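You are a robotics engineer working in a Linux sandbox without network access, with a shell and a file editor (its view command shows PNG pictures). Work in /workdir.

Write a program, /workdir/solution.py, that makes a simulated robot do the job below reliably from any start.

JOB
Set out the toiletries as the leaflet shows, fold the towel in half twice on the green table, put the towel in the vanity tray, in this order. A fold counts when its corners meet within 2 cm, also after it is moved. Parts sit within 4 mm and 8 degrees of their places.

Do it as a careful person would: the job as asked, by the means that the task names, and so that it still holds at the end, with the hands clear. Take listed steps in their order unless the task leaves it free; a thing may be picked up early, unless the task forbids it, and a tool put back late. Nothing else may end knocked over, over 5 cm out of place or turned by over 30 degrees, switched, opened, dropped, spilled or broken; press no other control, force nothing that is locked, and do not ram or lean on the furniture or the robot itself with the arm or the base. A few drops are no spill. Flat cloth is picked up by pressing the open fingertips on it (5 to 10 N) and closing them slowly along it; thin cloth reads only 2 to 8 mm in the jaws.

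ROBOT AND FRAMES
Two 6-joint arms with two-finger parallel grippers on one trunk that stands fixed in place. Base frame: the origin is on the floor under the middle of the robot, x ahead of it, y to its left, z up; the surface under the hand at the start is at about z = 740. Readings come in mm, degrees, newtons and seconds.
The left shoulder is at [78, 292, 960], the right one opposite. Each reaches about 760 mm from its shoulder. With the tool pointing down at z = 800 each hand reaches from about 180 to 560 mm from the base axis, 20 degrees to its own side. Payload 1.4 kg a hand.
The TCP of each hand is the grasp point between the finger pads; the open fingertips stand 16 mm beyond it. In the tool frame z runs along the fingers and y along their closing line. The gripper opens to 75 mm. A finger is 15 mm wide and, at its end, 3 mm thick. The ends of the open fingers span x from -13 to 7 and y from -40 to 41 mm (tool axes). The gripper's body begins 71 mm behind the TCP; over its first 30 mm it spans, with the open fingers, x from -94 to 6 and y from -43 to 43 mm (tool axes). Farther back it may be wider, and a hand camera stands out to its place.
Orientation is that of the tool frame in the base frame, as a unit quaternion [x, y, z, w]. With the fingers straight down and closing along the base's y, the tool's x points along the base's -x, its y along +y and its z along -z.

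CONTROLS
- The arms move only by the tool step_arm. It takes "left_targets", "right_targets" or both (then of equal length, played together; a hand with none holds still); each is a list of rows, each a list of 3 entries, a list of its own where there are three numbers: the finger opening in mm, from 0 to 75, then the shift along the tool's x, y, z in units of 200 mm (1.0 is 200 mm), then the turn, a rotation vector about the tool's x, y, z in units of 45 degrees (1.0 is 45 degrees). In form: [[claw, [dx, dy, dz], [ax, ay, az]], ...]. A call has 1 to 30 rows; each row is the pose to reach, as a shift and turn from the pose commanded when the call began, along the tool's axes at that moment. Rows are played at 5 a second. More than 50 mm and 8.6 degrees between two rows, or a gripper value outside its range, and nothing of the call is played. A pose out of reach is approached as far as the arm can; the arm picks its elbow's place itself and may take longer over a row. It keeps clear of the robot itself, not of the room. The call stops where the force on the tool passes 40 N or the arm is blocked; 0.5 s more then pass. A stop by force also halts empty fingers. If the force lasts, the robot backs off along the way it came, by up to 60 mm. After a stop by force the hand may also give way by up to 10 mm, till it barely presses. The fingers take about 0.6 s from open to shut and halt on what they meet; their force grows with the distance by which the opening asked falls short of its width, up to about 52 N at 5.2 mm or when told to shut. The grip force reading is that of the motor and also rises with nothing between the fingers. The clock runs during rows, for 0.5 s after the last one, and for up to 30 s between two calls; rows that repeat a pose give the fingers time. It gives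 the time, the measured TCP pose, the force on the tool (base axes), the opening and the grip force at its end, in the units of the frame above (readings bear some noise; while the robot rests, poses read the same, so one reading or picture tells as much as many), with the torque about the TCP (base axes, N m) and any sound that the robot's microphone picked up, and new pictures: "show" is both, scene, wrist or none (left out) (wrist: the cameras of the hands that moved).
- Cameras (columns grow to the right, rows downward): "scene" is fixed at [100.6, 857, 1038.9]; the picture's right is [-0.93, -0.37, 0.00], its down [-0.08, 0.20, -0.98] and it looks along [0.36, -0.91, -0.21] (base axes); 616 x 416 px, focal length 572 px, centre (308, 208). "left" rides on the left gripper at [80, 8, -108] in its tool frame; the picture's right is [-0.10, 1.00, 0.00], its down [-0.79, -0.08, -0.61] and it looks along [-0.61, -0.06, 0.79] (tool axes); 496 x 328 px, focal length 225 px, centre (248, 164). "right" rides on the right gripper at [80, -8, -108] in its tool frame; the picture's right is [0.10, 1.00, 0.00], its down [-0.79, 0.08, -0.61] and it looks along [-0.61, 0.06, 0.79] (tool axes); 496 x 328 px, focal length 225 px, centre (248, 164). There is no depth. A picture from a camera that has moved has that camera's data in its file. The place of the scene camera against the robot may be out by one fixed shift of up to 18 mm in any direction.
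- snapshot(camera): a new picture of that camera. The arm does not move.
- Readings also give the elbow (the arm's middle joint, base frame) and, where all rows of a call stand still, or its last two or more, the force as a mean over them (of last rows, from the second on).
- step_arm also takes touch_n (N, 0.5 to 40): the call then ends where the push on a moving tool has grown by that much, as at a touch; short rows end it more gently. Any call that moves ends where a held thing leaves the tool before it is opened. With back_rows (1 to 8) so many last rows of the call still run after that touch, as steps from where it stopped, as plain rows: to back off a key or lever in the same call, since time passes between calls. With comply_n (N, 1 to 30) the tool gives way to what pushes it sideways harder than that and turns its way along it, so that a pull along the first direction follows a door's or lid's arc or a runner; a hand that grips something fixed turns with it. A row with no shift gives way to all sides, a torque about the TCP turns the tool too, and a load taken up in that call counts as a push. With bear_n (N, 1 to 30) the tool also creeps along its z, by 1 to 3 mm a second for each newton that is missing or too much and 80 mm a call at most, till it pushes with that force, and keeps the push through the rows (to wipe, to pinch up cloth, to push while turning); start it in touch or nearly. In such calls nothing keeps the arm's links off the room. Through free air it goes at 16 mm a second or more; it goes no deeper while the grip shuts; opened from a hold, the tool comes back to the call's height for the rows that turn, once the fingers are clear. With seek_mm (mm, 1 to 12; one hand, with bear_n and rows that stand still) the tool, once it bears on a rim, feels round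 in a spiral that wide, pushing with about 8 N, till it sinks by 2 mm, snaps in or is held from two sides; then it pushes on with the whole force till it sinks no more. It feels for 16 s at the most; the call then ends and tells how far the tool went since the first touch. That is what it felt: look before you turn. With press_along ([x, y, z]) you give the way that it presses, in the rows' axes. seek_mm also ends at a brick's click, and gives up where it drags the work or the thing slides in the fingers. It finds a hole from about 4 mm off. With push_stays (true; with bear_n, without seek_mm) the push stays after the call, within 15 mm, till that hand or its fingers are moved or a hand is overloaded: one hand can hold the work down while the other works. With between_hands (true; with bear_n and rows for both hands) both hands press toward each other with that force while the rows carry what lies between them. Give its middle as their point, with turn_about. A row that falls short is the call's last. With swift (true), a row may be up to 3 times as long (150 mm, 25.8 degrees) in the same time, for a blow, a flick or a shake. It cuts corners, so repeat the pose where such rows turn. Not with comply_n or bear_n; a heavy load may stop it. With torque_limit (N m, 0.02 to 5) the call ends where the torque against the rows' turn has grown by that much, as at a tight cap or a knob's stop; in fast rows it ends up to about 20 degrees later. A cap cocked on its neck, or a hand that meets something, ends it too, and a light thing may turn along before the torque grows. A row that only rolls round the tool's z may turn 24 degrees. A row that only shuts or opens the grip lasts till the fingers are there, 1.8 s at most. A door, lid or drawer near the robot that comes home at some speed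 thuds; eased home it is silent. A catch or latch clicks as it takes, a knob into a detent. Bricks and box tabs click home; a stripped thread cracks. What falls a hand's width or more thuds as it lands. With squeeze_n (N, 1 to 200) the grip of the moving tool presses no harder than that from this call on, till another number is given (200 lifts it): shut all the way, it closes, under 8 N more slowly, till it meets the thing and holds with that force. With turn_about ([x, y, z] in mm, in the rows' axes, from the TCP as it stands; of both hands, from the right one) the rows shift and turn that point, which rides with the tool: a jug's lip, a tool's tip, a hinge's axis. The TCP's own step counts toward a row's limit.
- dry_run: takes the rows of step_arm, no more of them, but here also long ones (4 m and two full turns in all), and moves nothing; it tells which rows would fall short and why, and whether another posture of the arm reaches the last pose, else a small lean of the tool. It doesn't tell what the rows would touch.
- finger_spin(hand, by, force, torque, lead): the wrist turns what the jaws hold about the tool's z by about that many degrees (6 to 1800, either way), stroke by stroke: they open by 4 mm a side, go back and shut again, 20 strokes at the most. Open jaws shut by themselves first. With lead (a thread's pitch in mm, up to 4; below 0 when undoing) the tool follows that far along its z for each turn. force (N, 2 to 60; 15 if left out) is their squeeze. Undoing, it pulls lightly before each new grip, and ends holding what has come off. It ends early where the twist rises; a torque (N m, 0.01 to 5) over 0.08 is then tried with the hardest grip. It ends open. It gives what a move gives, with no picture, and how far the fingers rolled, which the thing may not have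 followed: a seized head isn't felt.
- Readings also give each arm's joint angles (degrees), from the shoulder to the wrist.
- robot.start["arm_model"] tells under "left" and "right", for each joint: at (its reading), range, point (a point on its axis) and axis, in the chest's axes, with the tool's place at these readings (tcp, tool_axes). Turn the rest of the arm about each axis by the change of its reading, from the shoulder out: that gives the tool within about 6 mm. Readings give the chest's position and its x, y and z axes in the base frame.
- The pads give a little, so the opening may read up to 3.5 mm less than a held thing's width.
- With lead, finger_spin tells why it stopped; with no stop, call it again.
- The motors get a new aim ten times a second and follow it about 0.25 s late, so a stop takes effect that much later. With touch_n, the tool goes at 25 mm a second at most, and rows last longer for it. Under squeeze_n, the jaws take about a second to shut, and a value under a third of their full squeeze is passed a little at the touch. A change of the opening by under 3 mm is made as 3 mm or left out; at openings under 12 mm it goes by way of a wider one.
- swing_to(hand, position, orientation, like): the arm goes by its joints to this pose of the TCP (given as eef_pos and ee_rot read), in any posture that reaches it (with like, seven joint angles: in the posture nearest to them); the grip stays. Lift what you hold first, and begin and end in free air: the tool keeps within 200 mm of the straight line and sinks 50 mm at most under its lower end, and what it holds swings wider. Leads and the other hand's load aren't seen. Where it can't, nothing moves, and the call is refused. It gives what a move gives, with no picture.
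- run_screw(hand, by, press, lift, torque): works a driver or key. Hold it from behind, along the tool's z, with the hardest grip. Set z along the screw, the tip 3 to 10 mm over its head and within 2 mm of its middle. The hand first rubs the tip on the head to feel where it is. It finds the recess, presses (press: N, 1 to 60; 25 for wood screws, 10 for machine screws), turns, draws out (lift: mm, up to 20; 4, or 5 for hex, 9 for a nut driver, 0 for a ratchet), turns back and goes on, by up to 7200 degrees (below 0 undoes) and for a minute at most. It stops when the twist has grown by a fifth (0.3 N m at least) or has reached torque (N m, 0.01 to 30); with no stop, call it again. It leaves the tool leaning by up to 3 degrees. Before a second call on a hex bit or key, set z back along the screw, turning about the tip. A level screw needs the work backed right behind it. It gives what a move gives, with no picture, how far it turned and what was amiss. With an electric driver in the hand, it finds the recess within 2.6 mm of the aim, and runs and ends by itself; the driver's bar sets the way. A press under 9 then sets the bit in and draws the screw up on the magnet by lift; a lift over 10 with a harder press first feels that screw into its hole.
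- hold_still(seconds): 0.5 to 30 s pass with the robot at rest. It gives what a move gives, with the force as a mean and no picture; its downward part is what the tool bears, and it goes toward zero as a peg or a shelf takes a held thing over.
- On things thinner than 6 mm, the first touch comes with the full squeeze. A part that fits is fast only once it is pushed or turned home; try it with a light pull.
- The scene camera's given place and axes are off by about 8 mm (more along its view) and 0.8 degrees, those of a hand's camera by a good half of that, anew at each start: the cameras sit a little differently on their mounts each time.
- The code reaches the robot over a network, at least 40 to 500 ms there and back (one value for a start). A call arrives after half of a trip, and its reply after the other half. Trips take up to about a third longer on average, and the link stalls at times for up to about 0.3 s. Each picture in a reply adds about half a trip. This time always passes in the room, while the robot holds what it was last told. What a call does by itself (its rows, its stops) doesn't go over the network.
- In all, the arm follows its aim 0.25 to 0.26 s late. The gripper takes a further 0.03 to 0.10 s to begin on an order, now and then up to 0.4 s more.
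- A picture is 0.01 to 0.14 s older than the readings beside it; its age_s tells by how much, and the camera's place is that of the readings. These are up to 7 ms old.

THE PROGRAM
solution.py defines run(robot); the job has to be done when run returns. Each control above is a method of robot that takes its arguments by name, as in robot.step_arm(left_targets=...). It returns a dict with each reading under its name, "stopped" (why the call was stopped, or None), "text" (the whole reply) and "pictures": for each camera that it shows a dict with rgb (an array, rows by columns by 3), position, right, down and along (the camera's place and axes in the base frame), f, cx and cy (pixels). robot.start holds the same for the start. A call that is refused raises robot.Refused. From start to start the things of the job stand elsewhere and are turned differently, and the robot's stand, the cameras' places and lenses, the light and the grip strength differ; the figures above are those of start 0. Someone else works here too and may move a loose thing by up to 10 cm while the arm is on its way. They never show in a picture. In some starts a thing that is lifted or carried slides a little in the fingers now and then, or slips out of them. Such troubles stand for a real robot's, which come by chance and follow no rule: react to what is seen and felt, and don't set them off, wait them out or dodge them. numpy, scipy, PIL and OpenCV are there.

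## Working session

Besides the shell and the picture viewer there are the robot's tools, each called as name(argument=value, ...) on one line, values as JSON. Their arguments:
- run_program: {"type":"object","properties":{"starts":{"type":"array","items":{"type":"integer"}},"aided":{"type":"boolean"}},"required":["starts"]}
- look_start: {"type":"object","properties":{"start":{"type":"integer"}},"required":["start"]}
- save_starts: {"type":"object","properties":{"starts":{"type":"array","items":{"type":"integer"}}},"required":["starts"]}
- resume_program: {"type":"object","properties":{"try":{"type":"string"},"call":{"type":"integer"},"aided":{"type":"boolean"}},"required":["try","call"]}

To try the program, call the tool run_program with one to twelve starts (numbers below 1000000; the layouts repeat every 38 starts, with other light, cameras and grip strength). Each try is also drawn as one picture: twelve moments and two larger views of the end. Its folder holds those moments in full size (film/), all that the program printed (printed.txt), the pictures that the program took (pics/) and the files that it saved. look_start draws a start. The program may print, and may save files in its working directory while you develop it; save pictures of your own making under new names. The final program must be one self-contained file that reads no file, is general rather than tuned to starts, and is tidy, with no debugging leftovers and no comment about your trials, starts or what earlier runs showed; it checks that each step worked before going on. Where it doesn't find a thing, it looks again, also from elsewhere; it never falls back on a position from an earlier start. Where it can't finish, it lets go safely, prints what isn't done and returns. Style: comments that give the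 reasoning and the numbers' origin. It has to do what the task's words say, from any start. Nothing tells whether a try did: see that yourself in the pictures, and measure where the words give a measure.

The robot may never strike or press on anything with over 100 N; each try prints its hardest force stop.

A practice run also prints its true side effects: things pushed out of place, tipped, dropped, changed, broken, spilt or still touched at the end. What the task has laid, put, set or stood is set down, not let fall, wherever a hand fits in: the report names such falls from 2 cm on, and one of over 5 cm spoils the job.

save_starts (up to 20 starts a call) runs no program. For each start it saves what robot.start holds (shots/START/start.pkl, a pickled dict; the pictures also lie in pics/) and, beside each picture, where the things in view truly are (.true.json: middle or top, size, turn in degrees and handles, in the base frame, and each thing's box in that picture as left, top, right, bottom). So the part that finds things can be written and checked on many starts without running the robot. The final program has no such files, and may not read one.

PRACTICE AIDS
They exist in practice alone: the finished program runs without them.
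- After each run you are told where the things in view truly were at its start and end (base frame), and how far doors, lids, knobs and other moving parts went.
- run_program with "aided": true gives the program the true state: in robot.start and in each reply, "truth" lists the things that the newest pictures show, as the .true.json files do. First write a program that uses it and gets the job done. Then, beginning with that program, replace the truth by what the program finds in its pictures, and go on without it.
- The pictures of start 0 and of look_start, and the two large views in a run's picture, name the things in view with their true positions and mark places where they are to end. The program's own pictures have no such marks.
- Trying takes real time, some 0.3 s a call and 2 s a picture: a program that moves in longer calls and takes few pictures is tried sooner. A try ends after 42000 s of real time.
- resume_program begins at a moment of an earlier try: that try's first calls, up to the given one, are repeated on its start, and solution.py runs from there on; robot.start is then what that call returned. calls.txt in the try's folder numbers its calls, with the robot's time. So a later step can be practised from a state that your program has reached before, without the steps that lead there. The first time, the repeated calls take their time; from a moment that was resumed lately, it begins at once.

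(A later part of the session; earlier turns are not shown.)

```bash
cd /workdir && cat src/20_view.py src/40_room.py src/dev.py build.py
```

```text
# ---------------------------------------------------------------- pictures

def camera_axes(picture):
    return turn(turn_of(np.c_[picture["right"], picture["down"], picture["along"]]))


def log_colour(rgb):
    """log(red / green) and log(blue / green): these hardly change in a shadow."""
    logs = np.log(cv2.GaussianBlur(rgb.astype(np.float32), (0, 0), 0.8) + 3)
    return logs[..., 0] - logs[..., 1], logs[..., 2] - logs[..., 1]


def table_colour(rgb):
    """The table's colour in one camera. All colours are measured against it,
    which takes out the cast of that camera and of the light."""
    red, blue = log_colour(rgb)
    green = (red + blue < -0.18) & (red < 0.04) & (red > -0.4) & (blue > -0.45) & (rgb[..., 1] > 45)
    return np.array([np.median(red[green]), np.median(blue[green])]) if green.any() else np.array([-0.19, -0.17])


class View:
    """One hand picture with the calibrated pose of its camera."""

    def __init__(self, arm, picture):
        self.arm, self.opening = arm, arm.opening
        self.f, self.middle = picture["f"], np.array([picture["cx"], picture["cy"]]) - 0.5
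        self.size = np.array(picture["rgb"].shape[1::-1])
        self.rgb = picture["rgb"] * np.exp([-arm.white[0], 0, -arm.white[1]]).astype(np.float32)
        self.light = self.rgb.mean(2)
        self.red, self.blue = log_colour(self.rgb)
        # The picture's own pose is given more finely than the joint readings.
        R = camera_axes(picture) @ arm.eye_axes.T
        read_p, read_R = arm.chain(arm.q)[:2]
        miss = np.r_[picture["position"] - R @ arm.eye - read_p[0], turn_of(R @ read_R[0].T)]
        self.q = arm.q + np.linalg.solve(arm.jacobian(arm.q)[0], miss) + arm.slack
        self.place()

    def place(self):
        """Work out the camera's pose and what its own hand hides, by the present calibration."""
        self.eye, self.axes = self.arm.camera(*self.arm.pose(self.q))
        finger = np.array([(7, 0, 15), (7, 3, 15), (-6, 0, 16), (6, 24, -60), (6, 28, -72), (6, 19, -45),
                           (6, 0, -72), (-94, 0, -58), (-94, 24, -72)], float)
        parts = [(finger + [0, self.opening / 2, 0]) * [1, side, 1] for side in (-1, 1)]
        parts.append(grid([-94.0, 6.0], [-45.0, 45.0], [-100.0, -63.0]).reshape(-1, 3))
        hand = np.zeros(self.light.shape, np.uint8)
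        for part in parts:
            cv2.fillConvexPoly(hand, cv2.convexHull(np.rint(self.project(part, *self.arm.mount())).astype(np.int32)), 1)
        self.free = cv2.dilate(hand, np.ones((5, 5), np.uint8)) == 0

    def project(self, points, eye=None, axes=None):
        local = (points - self.eye) @ self.axes if eye is None else (points - eye) @ axes
        return local[..., :2] / np.maximum(local[..., 2:], 1) * self.f + self.middle

    def rays(self, pixels):
        return at((pixels - self.middle) / self.f, 1.0) @ self.axes.T

    def hit(self, pixels, z):
        """Where the pixels' rays meet the level z."""
        rays = self.rays(pixels)
        return self.eye + rays * ((z - self.eye[2]) / np.minimum(rays[..., 2:], -1e-3))

    def sample(self, image, points):
        """What an image of this view shows at points in the room (0 outside the picture)."""
        return pick(image, self.project(points))

    def table(self):
        return self.free & (self.red < 0.11) & (self.red + self.blue < 0.16) & (self.light > 14)

    def wood(self):
        return self.free & (self.red > 0.37) & (self.blue < -0.08)


def pick(image, pixels):
    columns, rows = np.reshape(pixels, (-1, 2)).T
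    return ndimage.map_coordinates(np.asarray(image, np.float32), [rows, columns], order=1).reshape(pixels.shape[:-1])


def strongest(slopes, offsets):
    """For each row of slopes across an edge: where it peaks, to a fraction of a step, and how high."""
    rows, i = np.arange(len(slopes)), slopes[:, 1:-1].argmax(1) + 1
    before, peak, after = slopes[rows, i - 1], slopes[rows, i], slopes[rows, i + 1]
    fraction = np.clip(0.5 * (before - after) / (before - 2 * peak + after - 1e-9), -0.5, 0.5)
    proper = (peak >= np.maximum(before, after)) & (np.minimum(before, after) > 0)
    return offsets[i] + fraction * (offsets[1] - offsets[0]), peak * proper


# ---------------------------------------------------------------- the room

CRUISE = 900.0  # a hand at this height passes over everything on the table but the leaflet
NO_LOAD = np.zeros((0, 4))


class Chart:
    """A grid of square cells on the level, for maps."""

    def __init__(self, low, high, step):
        self.low, self.step = np.array(low[:2], float), step
        self.cells = grid(np.arange(low[0], high[0], step), np.arange(low[1], high[1], step))

    def read(self, image, points):
        return pick(image, ((points[..., :2] - self.low) / self.step)[..., ::-1])

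    def hull(self, mask):
        corners = cv2.convexHull(np.argwhere(mask)[:, ::-1].astype(np.int32))
        return cv2.fillConvexPoly(np.zeros(mask.shape, np.uint8), corners, 1) > 0

    def depth(self, mask):
        """How far each cell lies inside the mask; below zero outside."""
        return (ndimage.distance_transform_edt(mask) - ndimage.distance_transform_edt(~mask)
                + np.where(mask, -0.5, 0.5)) * self.step


def largest(mask):
    labels = ndimage.label(mask)[0]
    return labels == np.bincount(labels.ravel(), minlength=2)[1:].argmax() + 1


class Room:
    """Where the table is, what stands on it, and how the hands get about without meeting anything."""

    def __init__(self, body, tray, views):
        self.body, self.tray = body, tray
        self.chart = Chart([-400, -850], [1300, 1300], 5.0)
        self.green = self.seen = 0
        self.things = {}  # name: balls (x, y, z, radius)
        self.add(views)
        for arm in body.arms:  # look on toward the table's ends, as far as the way is known to be free
            for swung in (-20, -45, -70, -95):
                q = PARKED + [swung, 0, 0, 0, 0, 0]
                p, R = arm.pose(q)
                if self.clearance(arm, p, R) < 20 or self.chart.read(self.table, p - 250 * R[:, 0]) < 0:
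                    break
                body.swing({arm: q})
                views.append(body.look(arm))
                self.add(views[-1:])

    def add(self, views):
        chart, cells = self.chart, at(self.chart.cells, TABLE_Z)
        for view in views:
            green = ndimage.binary_opening(view.table() & (np.hypot(view.red, view.blue) < 0.12), iterations=2)
            self.green = self.green + (view.sample(green, cells) > 0.5)
            self.seen = self.seen + (view.sample(view.free, cells) > 0.5)
        own = self.tray.to_own(cells)[..., :2]
        tray = (np.abs(own) < TRAY_HALF + 4).all(-1)
        top = largest((self.green > 0) | tray)
        top = chart.hull(top & (self.green >= np.maximum(2, 0.8 * self.seen)))
        # Behind the tray, whatever hides the table is the leaflet's stand. Beyond the table there may be
        # walls, except on the robot's side.
        stand = top & (own[..., 0] > TRAY_HALF[0] + 4) & (self.green < np.maximum(1, 0.25 * self.seen))
        stand = ndimage.binary_opening(stand, np.ones((9, 9)))
        shoulders = np.min([norm(chart.cells - arm.base[:2]) for arm in self.body.arms], 0) < 130
        self.air, self.stand = chart.depth(chart.hull(top | shoulders)), chart.depth(stand)
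        self.table = chart.depth(top & ~stand)
        self.place_tray(self.tray)

    def place_tray(self, tray):
        beside = (np.abs(tray.to_own(at(self.chart.cells, 0.0))[..., :2]) > TRAY_HALF + 4).any(-1)
        self.tray, self.bare = tray, self.chart.depth((self.table > 0) & beside)

    def follow_tray(self, views):
        """The tray is loose. Take over a new place for it if a picture fits that clearly better."""
        tray, fits = self.tray, []
        for view in views:
            _, x, y, yaw = spot_tray(view)
            guess = Tray(x, y, tray.yaw + wrap(yaw - tray.yaw, 90))
            guess.filled = tray.filled
            fits += [TrayFit(view, tray, True, 0.3), TrayFit(view, guess, False, 0.3)]
        shifts = [norm(fit.tray().to_room(SEATS) - tray.to_room(SEATS)).max() for fit in fits]
        shift, fit = max(zip(shifts, fits), key=lambda pair: pair[1].count * (1.4 if pair[0] < 6 else 1))
        note("tray", [fit.count for fit in fits], np.array(shifts))  #dbg
        if shift >= 6 and fit.count > 60:
            self.place_tray(fit.tray())

    def clearance(self, arm, p, R, gap=OPEN, ignore=(), load=NO_LOAD):
        """For each pose, how far the hand and its load stay from everything. The fingers may touch table and tray."""
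        balls = np.r_[hand_balls(gap), load]
        centres, radii = p[..., None, :] + balls[:, :3] @ np.swapaxes(R, -1, -2), balls[:, 3]
        beside = norm(np.maximum(np.abs(self.tray.to_own(centres)) - [*TRAY_HALF, TRAY_TOP], 0))
        ground = np.minimum(beside, centres[..., 2] - TABLE_Z)
        stand = -self.chart.read(self.stand, centres - 0.4 * (centres[..., 2:] - TABLE_Z) * self.tray.axes[:, 0])  # it leans back
        room = np.minimum.reduce([self.chart.read(self.air, centres), stand, np.where(radii > 12, ground, np.inf)])
        other = placed_balls(self.body.left if arm is self.body.right else self.body.right)
        return (np.minimum(room, self.distance(centres, ignore, arms=other)) - radii).min(-1)

    def distance(self, points, ignore, **more):
        """From each point to the nearest of the things."""
        balls = np.concatenate([NO_LOAD] + [b for name, b in dict(self.things, **more).items() if name not in ignore])
        return (norm(points[..., None, :] - balls[:, :3]) - balls[:, 3]).min(-1, initial=np.inf)

    def best_pose(self, arm, p, R, cost, gap=OPEN, ignore=(), margin=8.0, elbow=0.0):
        """The index of the cheapest of these poses that is clear and in reach with the elbow bent so far, or None."""
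        p = np.broadcast_to(p, (len(R), 3))
        order = np.argsort(cost)
        for some in np.array_split(order, len(order) // 60 + 1):
            some = some[self.clearance(arm, p[some], R[some], gap, ignore) > margin]
            if len(some):
                q, reached = arm.solve(p[some], R[some], margin=5.0)
                for index in some[reached & (q[:, 2] > elbow)]:
                    return index
        return None

    def travel(self, arm, p, R, heights=(CRUISE, CRUISE + 60), **what):
        """Go to a pose: up, across at the lowest of the heights at which the way is clear, and down."""
        here, goal = arm.pose(), arm.solve(p, R)[0]
        far = norm((here[0] - p)[:2]) > 30 or norm(turn_of(here[1].T @ R)) > 20
        for height in heights:
            ends = [arm.solve(at(place, height), axes, q)[0] if far and place[2] < height else q
                    for place, axes, q in ((*here, arm.q), (p, R, goal))]
            way = np.linspace(*ends, 30)[2:-2]
            if self.clearance(arm, *arm.pose(way), arm.gap, **what).min() > 8 and arm.elbow_room(way).min() > 4:
                break
        if norm(arm.pose(ends[0])[0] - here[0]) > 8:
            self.body.move(arm, arm.pose(ends[0]))
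        self.body.swing({arm: np.array([ends[1], goal])})

    def look_at(self, arm, point, distance, side=0.0):
        """Take a picture of a point from as steeply above as the arm reaches, `side` degrees to the left of that."""
        yaw, pitch, lean, share = grid(np.arange(-45, 46, 15), np.arange(-15, 61, 5), [0, 0.5, 1],
                                       [0.8, 0.9, 1, 1.2]).reshape(-1, 4).T
        R = tool(bearing(point - arm.base) + yaw, pitch, -side * lean)
        # The line of sight through the middle of the strip that the fingers leave free: 17 degrees off the tool's z.
        p = point - apply(R, arm.mount()[0] + distance * share[:, None] * [-0.29, 0.0, 0.96])
        cost = np.abs(pitch + 12) + 0.7 * np.abs(yaw) + 80 * np.abs(share - 1) + (2 * abs(side) + 1) * (1 - lean)
        best = self.best_pose(arm, p, R, cost + 1e3 * (p[:, 2] < TABLE_Z + 60), arm.gap, margin=15.0)
        if best is None:
            return None
        self.travel(arm, p[best], R[best])
        return self.body.look(arm)

    def look(self, spot):
        """Two pictures of a spot, from either side, by the nearer hand."""
        arm = min(self.body.arms, key=lambda arm: norm(arm.base - spot))
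        self.make_way(arm)
        if arm.gap:  # shut fingers hide least
            self.body.move(arm, (at(arm.pose()[0], max(CRUISE, arm.pose()[0][2])), arm.pose()[1]))
            self.body.grip(arm, 0)
        return list(filter(None, (self.look_at(arm, spot, 340, side) for side in (-15, 15))))

    def make_way(self, arm):
        self.park(*[other for other in self.body.arms if other is not arm])

    def park(self, *arms):
        """Draw the hands in, swung as far to their own sides as there is room."""
        for arm in arms:
            q = PARKED + np.outer(np.arange(-30, 21, 5), [1, 0, 0, 0, 0, 0])
            p, R = arm.pose(q)
            best = np.minimum(self.clearance(arm, p, R), 30).argmax()
            if np.abs(arm.q - q[best]).max() > 3:
                self.travel(arm, p[best], R[best])


def placed_balls(arm):
    """Balls that fill out a hand and its forearm where they are now."""
    (p, R), joints, balls = arm.pose(), arm.chain(arm.q)[2][0], hand_balls(arm.gap)
    balls = balls[(balls[:, 3] > 10) | (balls[:, 2] > 0)]
    return np.r_[np.c_[p + balls[:, :3] @ R.T, balls[:, 3] + 15], np.c_[np.linspace(joints[2], joints[3], 5), [65] * 5]]



# ======== development only
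import pickle as _pickle, time as _time, traceback as _tb, zlib as _zlib
_LOG = []; _NOTES = []; _T = {}
def note(*a):
    s = ' '.join(np.array2string(x, precision=1 if np.abs(x).max(initial=0) > 30 else 2, suppress_small=True, max_line_width=400).replace('\n', '') if isinstance(x, np.ndarray) else ('%.2f' % x if isinstance(x, (float, np.floating)) else str(x)) for x in a)
    _NOTES.append('[%d] %s' % (len(_LOG) - 1, s))
def truth(name):
    return _T.get(name)
def _keep(r):
    r = dict(r)
    for t in r.get('truth') or []:
        _T[t['name'] + ('_top' if 'top' in t else '')] = t
    r['pictures'] = {k: dict(v, rgb=cv2.imencode('.png', v['rgb'])[1]) for k, v in r.get('pictures', {}).items()}
    return r
class _Logged:
    def __init__(s, robot):
        s._r = robot; s.start = robot.start; s.Refused = robot.Refused; _LOG.append(('start', {}, _keep(robot.start)))
    def __getattr__(s, n):
        def f(**k):
            _snap()
            try: r = getattr(s._r, n)(**k)
            except s.Refused as e:
                _LOG.append((n, k, str(e))); note('REFUSED', n, str(e)); raise
            _LOG.append((n, k, _keep(r)))
            extra = [x + ': ' + str(r[x]) for x in r if not x.startswith(('left_', 'right_', 'chest', 'left joints', 'right joints')) and x not in ('stopped', 'text', 'time_s', 'truth', 'pictures', 'taken')]
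            if extra: note('   >>', n, *extra)
            return r
        return f
_run = run
def run(robot):
    t = _time.time(); c = _time.process_time()
    try: _run(_Logged(robot))
    except Exception:
        note(_tb.format_exc()); print(_tb.format_exc()[-300:])
    note('real', _time.time() - t, 'cpu', _time.process_time() - c)
    _dump_state(); _pickle.dump(_LOG, open('log.pkl', 'wb')); open('notes.txt', 'w').write('\n'.join(_NOTES) + '\n')

def _unpack(r):
    return dict(r, pictures={k: dict(v, rgb=cv2.imdecode(v['rgb'], 1)) for k, v in r['pictures'].items()})
class _Replay:
    class Refused(Exception): pass
    def __init__(s, d): s.L = _pickle.load(open('/workdir/runs/%s/log.pkl' % d, 'rb')); s.i = 0; s.start = _unpack(s.L[0][2])
    def __getattr__(s, n):
        def f(**k):
            s.i += 1; assert s.L[s.i][0] == n
            if isinstance(s.L[s.i][2], str): raise s.Refused(s.L[s.i][2])
            _LOG.append(s.L[s.i]); _keep(dict(s.L[s.i][2], pictures={}))
            return _unpack(s.L[s.i][2])
        return f
def mine(tray, p):
    """true base coordinates -> the program's frame"""
    t = truth('vanity tray_top')
    return tray.to_room((np.array(p) - at(t['top'], 0)) @ turn((t['yaw'] + 90) * UP) + [0, 34, 0])
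_KEPT = {}; _SNAPS = {}
def keep(**k): _KEPT.update(k)
def _snap():
    import copy
    if 'body' in _KEPT: _SNAPS[len(_LOG) - 1] = [copy.deepcopy(a.__dict__) for a in _KEPT['body'].arms]
def _dump_state():
    _snap()
    _pickle.dump((_SNAPS, {k: (type(v).__name__, {a: b for a, b in v.__dict__.items() if isinstance(b, (np.ndarray, float, int, str, bool, np.floating))}) for k, v in _KEPT.items() if k != 'body'}), open('state.pkl', 'wb'))
def resume(robot, d, call):
    """body and kept objects as they were after that call of that try"""
    snaps, objs = _pickle.load(open('/workdir/runs/%s/state.pkl' % d, 'rb'))
    L = _pickle.load(open('/workdir/runs/%s/log.pkl' % d, 'rb'))
    del _LOG[:]; _T.clear()
    for e in L[:call + 1]:
        _LOG.append(e if len(_LOG) == 0 or isinstance(e[2], str) else (e[0], e[1], dict(e[2], pictures={})))
        if not isinstance(e[2], str): _keep(dict(e[2], pictures={}))
    body = Body.__new__(Body); body.robot = robot; body.arms = []
    for s in snaps[call]:
        a = Arm.__new__(Arm); a.__dict__.update(s); a.read(robot.start); body.arms.append(a)
    body.left, body.right = body.arms
    out = {}
    for k, (c, s) in objs.items():
        o = globals()[c].__new__(globals()[c]); o.__dict__.update(s); out[k] = o
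    keep(body=body, **out)
    return body, out
def ortho(views, cells, z=745.):
    ims = []
    for v in views:
        m = v.project(at(cells, z)).astype(np.float32)
        ims.append(cv2.remap(v.rgb * v.free[..., None], m, None, cv2.INTER_LINEAR))
    ims = np.array(ims); w = (ims[..., 1:2] > 5) * ims[..., 1:2] ** 2
    return (ims * w).sum(0) / (w.sum(0) + 1e-6)
def corners_true(tray):
    t = truth('towel')
    return mine(tray, t['own_corners']) if t and truth('vanity tray_top') else np.zeros((0, 3))
_SHOTS = []
def shot(room, o):
    """picture of the work area in the tray's frame, 2 mm a pixel"""
    cells = room.tray.to_room(at(grid(np.arange(300, -300, -2.), np.arange(1000, 20, -2.)), 745.))
    im = np.clip(ortho(o.views, cells) * [0.83, 1, 0.85], 0, 255).astype(np.uint8)
    cs = cv2.findContours((o.chart.read(o.mask, cells) > .5).astype(np.uint8), cv2.RETR_LIST, cv2.CHAIN_APPROX_NONE)[0]
    for c in cs: im[c[::4, 0, 1], c[::4, 0, 0]] = (0, 0, 255)
    _SHOTS.append([len(_LOG) - 1, im, room.tray])
    C = corners_true(room.tray)
    for i, c in enumerate(C): mark(c, (255, 0, 0), '%d:%d' % (i, c[2] - 740))
    cv2.putText(im, '%d %.2f' % (len(_LOG) - 1, o.cover), (4, 14), 0, 0.5, (255, 255, 0))
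    note('shot', len(o.views), 'cover', o.cover, C.round(), truth('towel') and truth('towel')['lies_open'])
    _save_shot()
def _px(p):
    o = _SHOTS[-1][2].to_own(at(p, 0.)); return (int(round((1000 - o[1]) / 2)), int(round((300 - o[0]) / 2)))
def _save_shot(): cv2.imwrite('shot%04d.png' % _SHOTS[-1][0], _SHOTS[-1][1][..., ::-1])
def mark(p, colour=(255, 255, 0), text='', to=None):
    if not _SHOTS: return
    im = _SHOTS[-1][1]; cv2.circle(im, _px(p), 2, colour, -1)
    if to is not None: cv2.line(im, _px(p), _px(to), colour, 1)
    if text: cv2.putText(im, text, (_px(p)[0] + 3, _px(p)[1] - 3), 0, 0.35, colour)
    _save_shot()
def prepare(robot):
    body = Body(robot); keep(body=body)
    tray, views = calibrate(body)
    room = Room(body, tray, views); keep(tray=tray, room=room)
    room.park(body.right)
    return room
def resume_room(robot, d, call):
    body, K = resume(robot, d, call); room = K['room']; room.body = body; room.tray = K['tray']; room.things = {}
    room.chart = Chart([-400, -850], [1300, 1300], 5.0)
    return room
def st(room, tag, *cams):
    for c in cams or ('scene',): room.body.robot.snapshot(camera=c)
    L = room.body.left; t = truth('towel')
    note(tag, corners_true(room.tray).round(), t['lies_open'], t['top_z'], 'gap', L.opening, 'tips', L.pose()[0] + L.pose()[1] @ PINCH)
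    return corners_true(room.tray)
_NAMES = {'lotion': 'lotion bottle', 'mouthwash': 'mouthwash bottle', 'bath gel': 'bath gel bottle', 'dental kit': 'dental kit', 'soap': 'wrapped soap'}
def off_truth(tray, item, foot, axes):
    """centre minus true centre, yaw minus true yaw, true tilt"""
    t = truth(_NAMES[item.name])
    if not t or not truth('vanity tray_top'): return np.zeros(0)
    return np.r_[foot + item.height / 2 * axes[:, 2] - mine(tray, t['centre']), 0 if item.round else wrap(bearing(axes[:, 1]) - t['yaw'], 180), t['tilt']].round(1)

def tw(T, tag, *cams):
    """true corners in the site's frame; a packet's corners against its first, in its own axes"""
    for c in cams: T.body.robot.snapshot(camera=c)
    C = corners_true(T.room.tray)
    if not len(C): return
    own = lambda p: (p - T.site[0]) @ turn(T.site[1] * UP)
    tips = [own(a.pose()[0] + a.pose()[1] @ PINCH).round().astype(int).tolist() for a in T.body.arms if a.gap == 0 and a.opening > 0.5]
    D = norm((C[:, None] - C)[..., :2])[np.triu_indices(4, 1)]
    P = own(C)
    if D.max() < 80: P[1:] -= P[0]; D = D[[D.argmax()]]
    note(tag, str(P.round().astype(int).tolist()).replace(' ', ''), 'tips' * bool(tips), str(tips or '').replace(' ', ''), 'D', D[D < 80].round().astype(int).tolist())
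"""build.py [exp file] | build.py final"""
import sys,glob
arg=sys.argv[1] if len(sys.argv)>1 else None
src=''.join(open(f).read() for f in sorted(glob.glob('/workdir/src/[0-9]*.py')))
if arg=='final':
    src=''.join(l for l in src.splitlines(True) if not l.rstrip().endswith('#dbg')).rstrip()+'\n'
else:
    if arg: src+=open(arg).read()
    src+=open('/workdir/src/dev.py').read()
compile(src,'solution.py','exec')
open('/workdir/solution.py','w').write(src)
```

```bash
cd /workdir && sed -n '/def first_fold/,$p' exp/towel_v2.txt; echo ------; cat exp/lib.txt; echo -----; cat exp/e19.py; echo ----; cat exp/e18.py; echo ----; cat exp/e13.py; cat nf.sh
```

```text
    def first_fold(self, ends):
        """Hang the towel from both hands by a long side, lay its lower half down away from the robot, and bring
        the upper half back over it."""
        body, (site, ahead) = self.body, self.site

        def line(left, right):
            inward = bearing(left - right) - 90
            return at((left + right) / 2, TABLE_Z) + TAB * heading(inward), inward

        def corners_in(views, ends):
            ends = [sharpen_corner(view, end, line(*ends)[1] + side) for view, end, side in zip(views, ends, (-45, 45))]
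            if ends[0] is None or ends[1] is None or abs(norm(ends[0] - ends[1]) - SIZE[0]) > 15:
                raise Failure("the towel's corners are not where they should be")
            return ends

        def over(point, inward, *steps):
            return [(point + forth * heading(inward) + up * UP, inward) for forth, up in steps]

        span, hang, half = SIZE[0] / 2 - HEM, SIZE[1] - TAB, SIZE[1] / 2
        hold = Hold(self.room, {body.left: span, body.right: -span}, line(*ends), self.site)
        taken = line(*corners_in(hold.hover(*line(*ends)), ends))
        tw(self, "hover")  #dbg
        hold.pinch(*taken)
        tw(self, "pinched", "scene", "left", "right")  #dbg
        hold.lead(over(*taken, (5, 40), (40, 150), (40, hang + 25)))
        tw(self, "hanging", "scene")  #dbg
        sweep = np.linspace(0, 1, 4)[1:]
        hold.lead([(taken[0] + part * (site - 25 * heading(ahead) - taken[0]) + (hang + 25) * UP,
                    taken[1] + part * wrap(ahead - taken[1])) for part in sweep])
        hold.lead(over(site, ahead, (0, hang - 2), (35, hang - 20), (half + 25, hang - half - 10)), speed=70)
        tw(self, "half laid", "scene")  #dbg
        arc = [(half - (half - TAB) * np.sin(a), 8 + 0.85 * (half - TAB) * np.cos(a)) for a in np.radians([0, 25, 50])]
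        hold.lead(over(site, ahead, *arc), speed=70)
        lower = site + np.outer([0.5, -0.5], SIZE[0] * heading(ahead + 90))
        goal = line(*corners_in([body.look(arm) for arm in body.arms], lower))
        tw(self, "coming back", "scene")  #dbg
        hold.lead(over(*goal, (8, 35), (0, 10)), speed=40)
        tw(self, "down", "scene", "left", "right")  #dbg
        hold.let_go(goal[1] + 180)
        tw(self, "FOLD1", "scene", "left", "right")  #dbg

    def second_fold(self, corners):
        """Turn the strip's left end over onto its right end."""
        ends = sorted([corners[1:3].mean(0), corners[::3].mean(0)], key=lambda end: -self.room.tray.to_own(end)[1])
        inward, (start, end) = bearing(ends[1] - ends[0]), at(ends, TABLE_Z)
        way, radius = heading(inward), SIZE[0] / 2 - TAB
        hold = Hold(self.room, {self.arm: 0.0}, (start, inward), (end, inward))
        hold.hover(start + TAB * way, inward)
        hold.pinch(start + TAB * way, inward)
        tw(self, "pinched", "scene", "left")  #dbg
        arc = [((start + end) / 2 - radius * np.cos(a) * way + (5 * a + 0.9 * radius * np.sin(a)) * UP, inward)
               for a in np.radians(np.arange(20, 181, 20))]
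        hold.lead(arc[:5], speed=70)
        tw(self, "top", "scene", "left")  #dbg
        hold.lead(arc[5:], speed=70)
        tw(self, "down", "scene", "left")  #dbg
        hold.let_go(inward)
        tw(self, "FOLD2", "scene", "left")  #dbg
        self.middle = end - SIZE[0] / 4 * way


------
def setup(robot, d, call):
    room = resume_room(robot, d, call)
    return Towel(room)
def W(T, x, y, z=0): return T.site[0] + turn(T.site[1] * UP) @ [x, y, z]
def top_pinch(T, arm, G, yaw, gap, press=5., pitch=0, z=2):
    R = tool(yaw + T.site[1], pitch); p = at(G, TABLE_Z + z) - R @ PINCH
    T.room.travel(arm, p + 60 * UP, R, heights=(820, 900))
    T.body.move(arm, (p + 35 * UP, R, gap), (p, R), speed=70)
    for k in range(2):
        try: T.body.grip(arm, 0, rows=max(3, int(arm.gap / 4)), press=press * (k == 0), squeeze_n=200); break
        except Slipped: note('slip')
    return p, R
def unpinch(T, arm, p, R, gap, press=3.):
    T.body.move(arm, (p + 10 * UP, R), (p, R), speed=50)
    T.body.grip(arm, gap, rows=int(gap / 4), press=press)
    T.body.move(arm, (p + 60 * UP, R), speed=70)
def fence_pose(arm, F, inward, gap, h, side):
    tilt = np.degrees(np.arcsin(h / gap)); across = heading(inward) * np.cos(np.radians(tilt)) + UP * np.sin(np.radians(tilt))
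    R = turn(-tilt * heading(inward + 90)) @ tool(inward + side, 0)
    return F + gap / 2 * across - R @ PINCH, R, gap
def draw(T, arm, F, inward, gaps, h=15, press=4, side=-90):
    p, R, g = fence_pose(arm, F, inward, gaps[0], h, side)
    T.body.move(arm, (p + 60 * UP, R, g), (p + 30 * UP, R), (p, R), speed=60); tw(T, 'on')
    for g in gaps[1:]:
        try: T.body.move(arm, fence_pose(arm, F, inward, g, h, side), speed=5, press=press)
        except Slipped: note('slip')
        p, R = arm.pose(); note('   tips', np.array([(p + R @ (PINCH + [0, s * arm.opening / 2, 0]) - F) @ turn(inward * UP) for s in (1, -1)]).round(), arm.force); tw(T, 'gap %d' % g)
    T.body.move(arm, (p + 70 * UP, R), speed=50)
def inch(T, arm, F, I, by, h=4, press=5, z=8):
    inward = bearing(I - F); gap = norm((I - F)[:2]); F = at(F, TABLE_Z + z)
    side = min((90, -90), key=lambda s: abs(wrap(inward + s - bearing(F - arm.base))))
    p, R, g = fence_pose(arm, F, inward, gap, h, side)
    T.body.move(arm, (p + 50 * UP, R, g), (p + 30 * UP, R), (p + 16 * UP, R), speed=60)
    for dz in (10, 5, 0): T.body.nudge(arm, PINCH, p + R @ PINCH + dz * UP)
    def tips():
        p, R = arm.pose(); note('   tips', np.array([(p + R @ (PINCH + [0, s * arm.opening / 2, 0]) - F) @ turn(inward * UP) for s in (1, -1)]).round(), arm.force)
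    tips()
    try: T.body.move(arm, fence_pose(arm, F, inward, gap - by, h * (gap - by) / gap, side), speed=5, press=press)
    except Slipped: note('slip')
    tips(); tw(T, 'closed by %d' % by, arm.name)
    p, R = arm.pose(); T.body.move(arm, (p + 70 * UP, R), speed=50); tw(T, 'free', arm.name)
-----
def setup(robot, d, call):
    room = resume_room(robot, d, call)
    return Towel(room)
def W(T, x, y, z=0): return T.site[0] + turn(T.site[1] * UP) @ [x, y, z]
def top_pinch(T, arm, G, yaw, gap, press=5., pitch=0, z=2):
    R = tool(yaw + T.site[1], pitch); p = at(G, TABLE_Z + z) - R @ PINCH
    T.room.travel(arm, p + 60 * UP, R, heights=(820, 900))
    T.body.move(arm, (p + 35 * UP, R, gap), (p, R), speed=70)
    for k in range(2):
        try: T.body.grip(arm, 0, rows=max(3, int(arm.gap / 4)), press=press * (k == 0), squeeze_n=200); break
        except Slipped: note('slip')
    return p, R
def unpinch(T, arm, p, R, gap, press=3.):
    T.body.move(arm, (p + 10 * UP, R), (p, R), speed=50)
    T.body.grip(arm, gap, rows=int(gap / 4), press=press)
    T.body.move(arm, (p + 60 * UP, R), speed=70)
def fence_pose(arm, F, inward, gap, h, side):
    tilt = np.degrees(np.arcsin(h / gap)); across = heading(inward) * np.cos(np.radians(tilt)) + UP * np.sin(np.radians(tilt))
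    R = turn(-tilt * heading(inward + 90)) @ tool(inward + side, 0)
    return F + gap / 2 * across - R @ PINCH, R, gap
def draw(T, arm, F, inward, gaps, h=15, press=4, side=-90):
    p, R, g = fence_pose(arm, F, inward, gaps[0], h, side)
    T.body.move(arm, (p + 60 * UP, R, g), (p + 30 * UP, R), (p, R), speed=60); tw(T, 'on')
    for g in gaps[1:]:
        try: T.body.move(arm, fence_pose(arm, F, inward, g, h, side), speed=5, press=press)
        except Slipped: note('slip')
        p, R = arm.pose(); note('   tips', np.array([(p + R @ (PINCH + [0, s * arm.opening / 2, 0]) - F) @ turn(inward * UP) for s in (1, -1)]).round(), arm.force); tw(T, 'gap %d' % g)
    T.body.move(arm, (p + 70 * UP, R), speed=50)
def inch(T, arm, F, I, by, h=4, press=5, z=8):
    inward = bearing(I - F); gap = norm((I - F)[:2]); F = at(F, TABLE_Z + z)
    side = min((90, -90), key=lambda s: abs(wrap(inward + s - bearing(F - arm.base))))
    p, R, g = fence_pose(arm, F, inward, gap, h, side)
    T.body.move(arm, (p + 50 * UP, R, g), (p + 30 * UP, R), (p + 16 * UP, R), speed=60)
    for dz in (10, 5, 0): T.body.nudge(arm, PINCH, p + R @ PINCH + dz * UP)
    def tips():
        p, R = arm.pose(); note('   tips', np.array([(p + R @ (PINCH + [0, s * arm.opening / 2, 0]) - F) @ turn(inward * UP) for s in (1, -1)]).round(), arm.force)
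    tips()
    try: T.body.move(arm, fence_pose(arm, F, inward, gap - by, h * (gap - by) / gap, side), speed=5, press=press)
    except Slipped: note('slip')
    tips(); tw(T, 'closed by %d' % by, arm.name)
    p, R = arm.pose(); T.body.move(arm, (p + 70 * UP, R), speed=50); tw(T, 'free', arm.name)
def run(robot):
    T = setup(robot, '024_start17', 665); L = T.body.left; b = T.body
    T.site = (np.array([263.8, 315.8, 740.]), 0.); tw(T, 'start')
    X, T0, T1, tab = 66, 15, 0, 30
    B, A = W(T, 7, 195), W(T, 1, -198); inward = bearing(A - B); way = heading(inward)
    hold = Hold(T.room, {L: (tab, X)}, (B, inward), (A, inward))
    B = at(sharpen_corner(hold.hover(B, inward, T0)[0], B, inward + 45), TABLE_Z); A = B + 393 * way
    hold.pinch(B, inward, T0); tw(T, 'pinched', 'left')
    hold.places[L][0] = 0; radius = SIZE[0] / 2 - tab - 14
    arc = [((A + B) / 2 - (14 + radius * np.cos(a)) * way + (7 * a + 0.85 * radius * np.sin(a)) * UP, inward, np.interp(a, [0.3, 2], [T0, T1])) for a in np.radians(np.arange(20, 181, 20))]
    hold.lead(arc[:5], speed=70); tw(T, 'top', 'left')
    hold.lead(arc[5:], speed=70); tw(T, 'down', 'left')
    hold.let_go(inward); tw(T, 'FOLD2')
    C = corners_true(T.room.tray); off = sharpen_corner(b.look(L), C[3], 45) + [2, 2, 0] - C[[0, 3]].min(0); note('off', off)
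    for k in (1, 2, 1, 2):
        C = corners_true(T.room.tray) + off; e = at(C[k] - C[0], 0.)
        if norm(e) > 10: inch(T, L, C[0] + [18, 4, 0], C[0] + [18, 4, 0] + e + 4 * unit(e), norm(e) - 6)
----
def setup(robot, d, call):
    room = resume_room(robot, d, call)
    return Towel(room)
def W(T, x, y, z=0): return T.site[0] + turn(T.site[1] * UP) @ [x, y, z]
def top_pinch(T, arm, G, yaw, gap, press=5., pitch=0, z=2):
    R = tool(yaw + T.site[1], pitch); p = at(G, TABLE_Z + z) - R @ PINCH
    T.room.travel(arm, p + 60 * UP, R, heights=(820, 900))
    T.body.move(arm, (p + 35 * UP, R, gap), (p, R), speed=70)
    for k in range(2):
        try: T.body.grip(arm, 0, rows=max(3, int(arm.gap / 4)), press=press * (k == 0), squeeze_n=200); break
        except Slipped: note('slip')
    return p, R
def unpinch(T, arm, p, R, gap, press=3.):
    T.body.move(arm, (p + 10 * UP, R), (p, R), speed=50)
    T.body.grip(arm, gap, rows=int(gap / 4), press=press)
    T.body.move(arm, (p + 60 * UP, R), speed=70)
def run(robot):
    global JAWS
    T = setup(robot, '024_start17', 697); L = T.body.left; b = T.body
    T.site = (np.array([263.8, 315.8, 740.]), 0.); tw(T, 'start')
    def box():
        T.middle = corners_true(T.room.tray).mean(0) + [70, 100, 0]
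        o = T.survey(330); return o.rim.min(0), o.rim.max(0)
    for H in (230, 70):
        lo, hi = box(); S = np.array([(lo[0] + hi[0]) / 2, hi[1], 740.]); JAWS = 60.
        hold = Hold(T.room, {L: (36, 0)}, (S, -90))
        hold.hover(S, -90, 20); hold.pinch(S, -90, 20); tw(T, 'pinched', 'left')
        y = np.array([0, 1., 0])
        if H > 100:
            hold.lead([(S + f * y + z * UP, -90, 20) for f, z in ((-5, 50), (-50, 130), (-150, 200), (-180, H))], speed=80); tw(T, 'hanging', 'scene')
            hold.lead([(S + f * y + z * UP, -90, 20) for f, z in ((-150, 190), (-100, 160), (-30, 90), (0, 30), (5, 8))], speed=70)
        else:
            hold.lead([(S + f * y + z * UP, -90, 20) for f, z in ((0, 50), (30, 70), (60, 70), (75, 8))], speed=80)
        tw(T, 'laid'); hold.let_go(90); tw(T, 'free', 'scene')
    lo, hi = box(); S = np.array([(lo[0] + hi[0]) / 2 - 10, lo[1] + 8, 740.]); JAWS = 70.
    T.room.park(L)
    hold = Hold(T.room, {b.right: (45, 0)}, (S, 90))
    hold.hover(S, 90, 25); hold.pinch(S, 90, 25); tw(T, 'pinched', 'right', 'scene')
    hold.lead([(S - f * y + z * UP, 90, 25) for f, z in ((-5, 50), (-50, 130), (-110, 200), (-110, 230))], speed=80); tw(T, 'hanging', 'scene')
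    E = T.room.tray.to_room([-110, 34, 746.])
    hold.lead([(E + [180, 0, 230], 0, 25)])
    hold.lead([(E + [-f, 0, z], 0, 25) for f, z in ((-150, 190), (-100, 160), (-30, 90), (0, 30), (5, 8))], speed=70)
    tw(T, 'laid', 'right'); hold.let_go(180); tw(T, 'free', 'scene', 'right')
----
def run(robot):
    body = Body(robot); keep(body=body)
    tray, views = calibrate(body)
    room = Room(body, tray, views); keep(tray=tray, room=room)
    X = Toiletries(room, views)
    X.set_out()
    T = Towel(room)
    ends = T.spread(); note('SPREAD', ends)
    T.first_fold(ends)
    T.middle = T.site[0] + 70 * heading(T.site[1])
    o = T.survey(); C = o.frame(SIZE / [1, 2]); note('STRIP', C, np.array(cv2.minAreaRect(o.rim[:, :2].astype(np.float32))[1]))
    T.second_fold(C)
    o = T.survey(300); note('PACKET', np.array(cv2.minAreaRect(o.rim[:, :2].astype(np.float32))[1])); tw(T, 'END')
f () 
{ 
    awk -F'[][]' -v a=$2 -v b=$3 '$2>=a && $2<=b' runs/$1/notes.txt | cut -c1-${4:-190}
}
```

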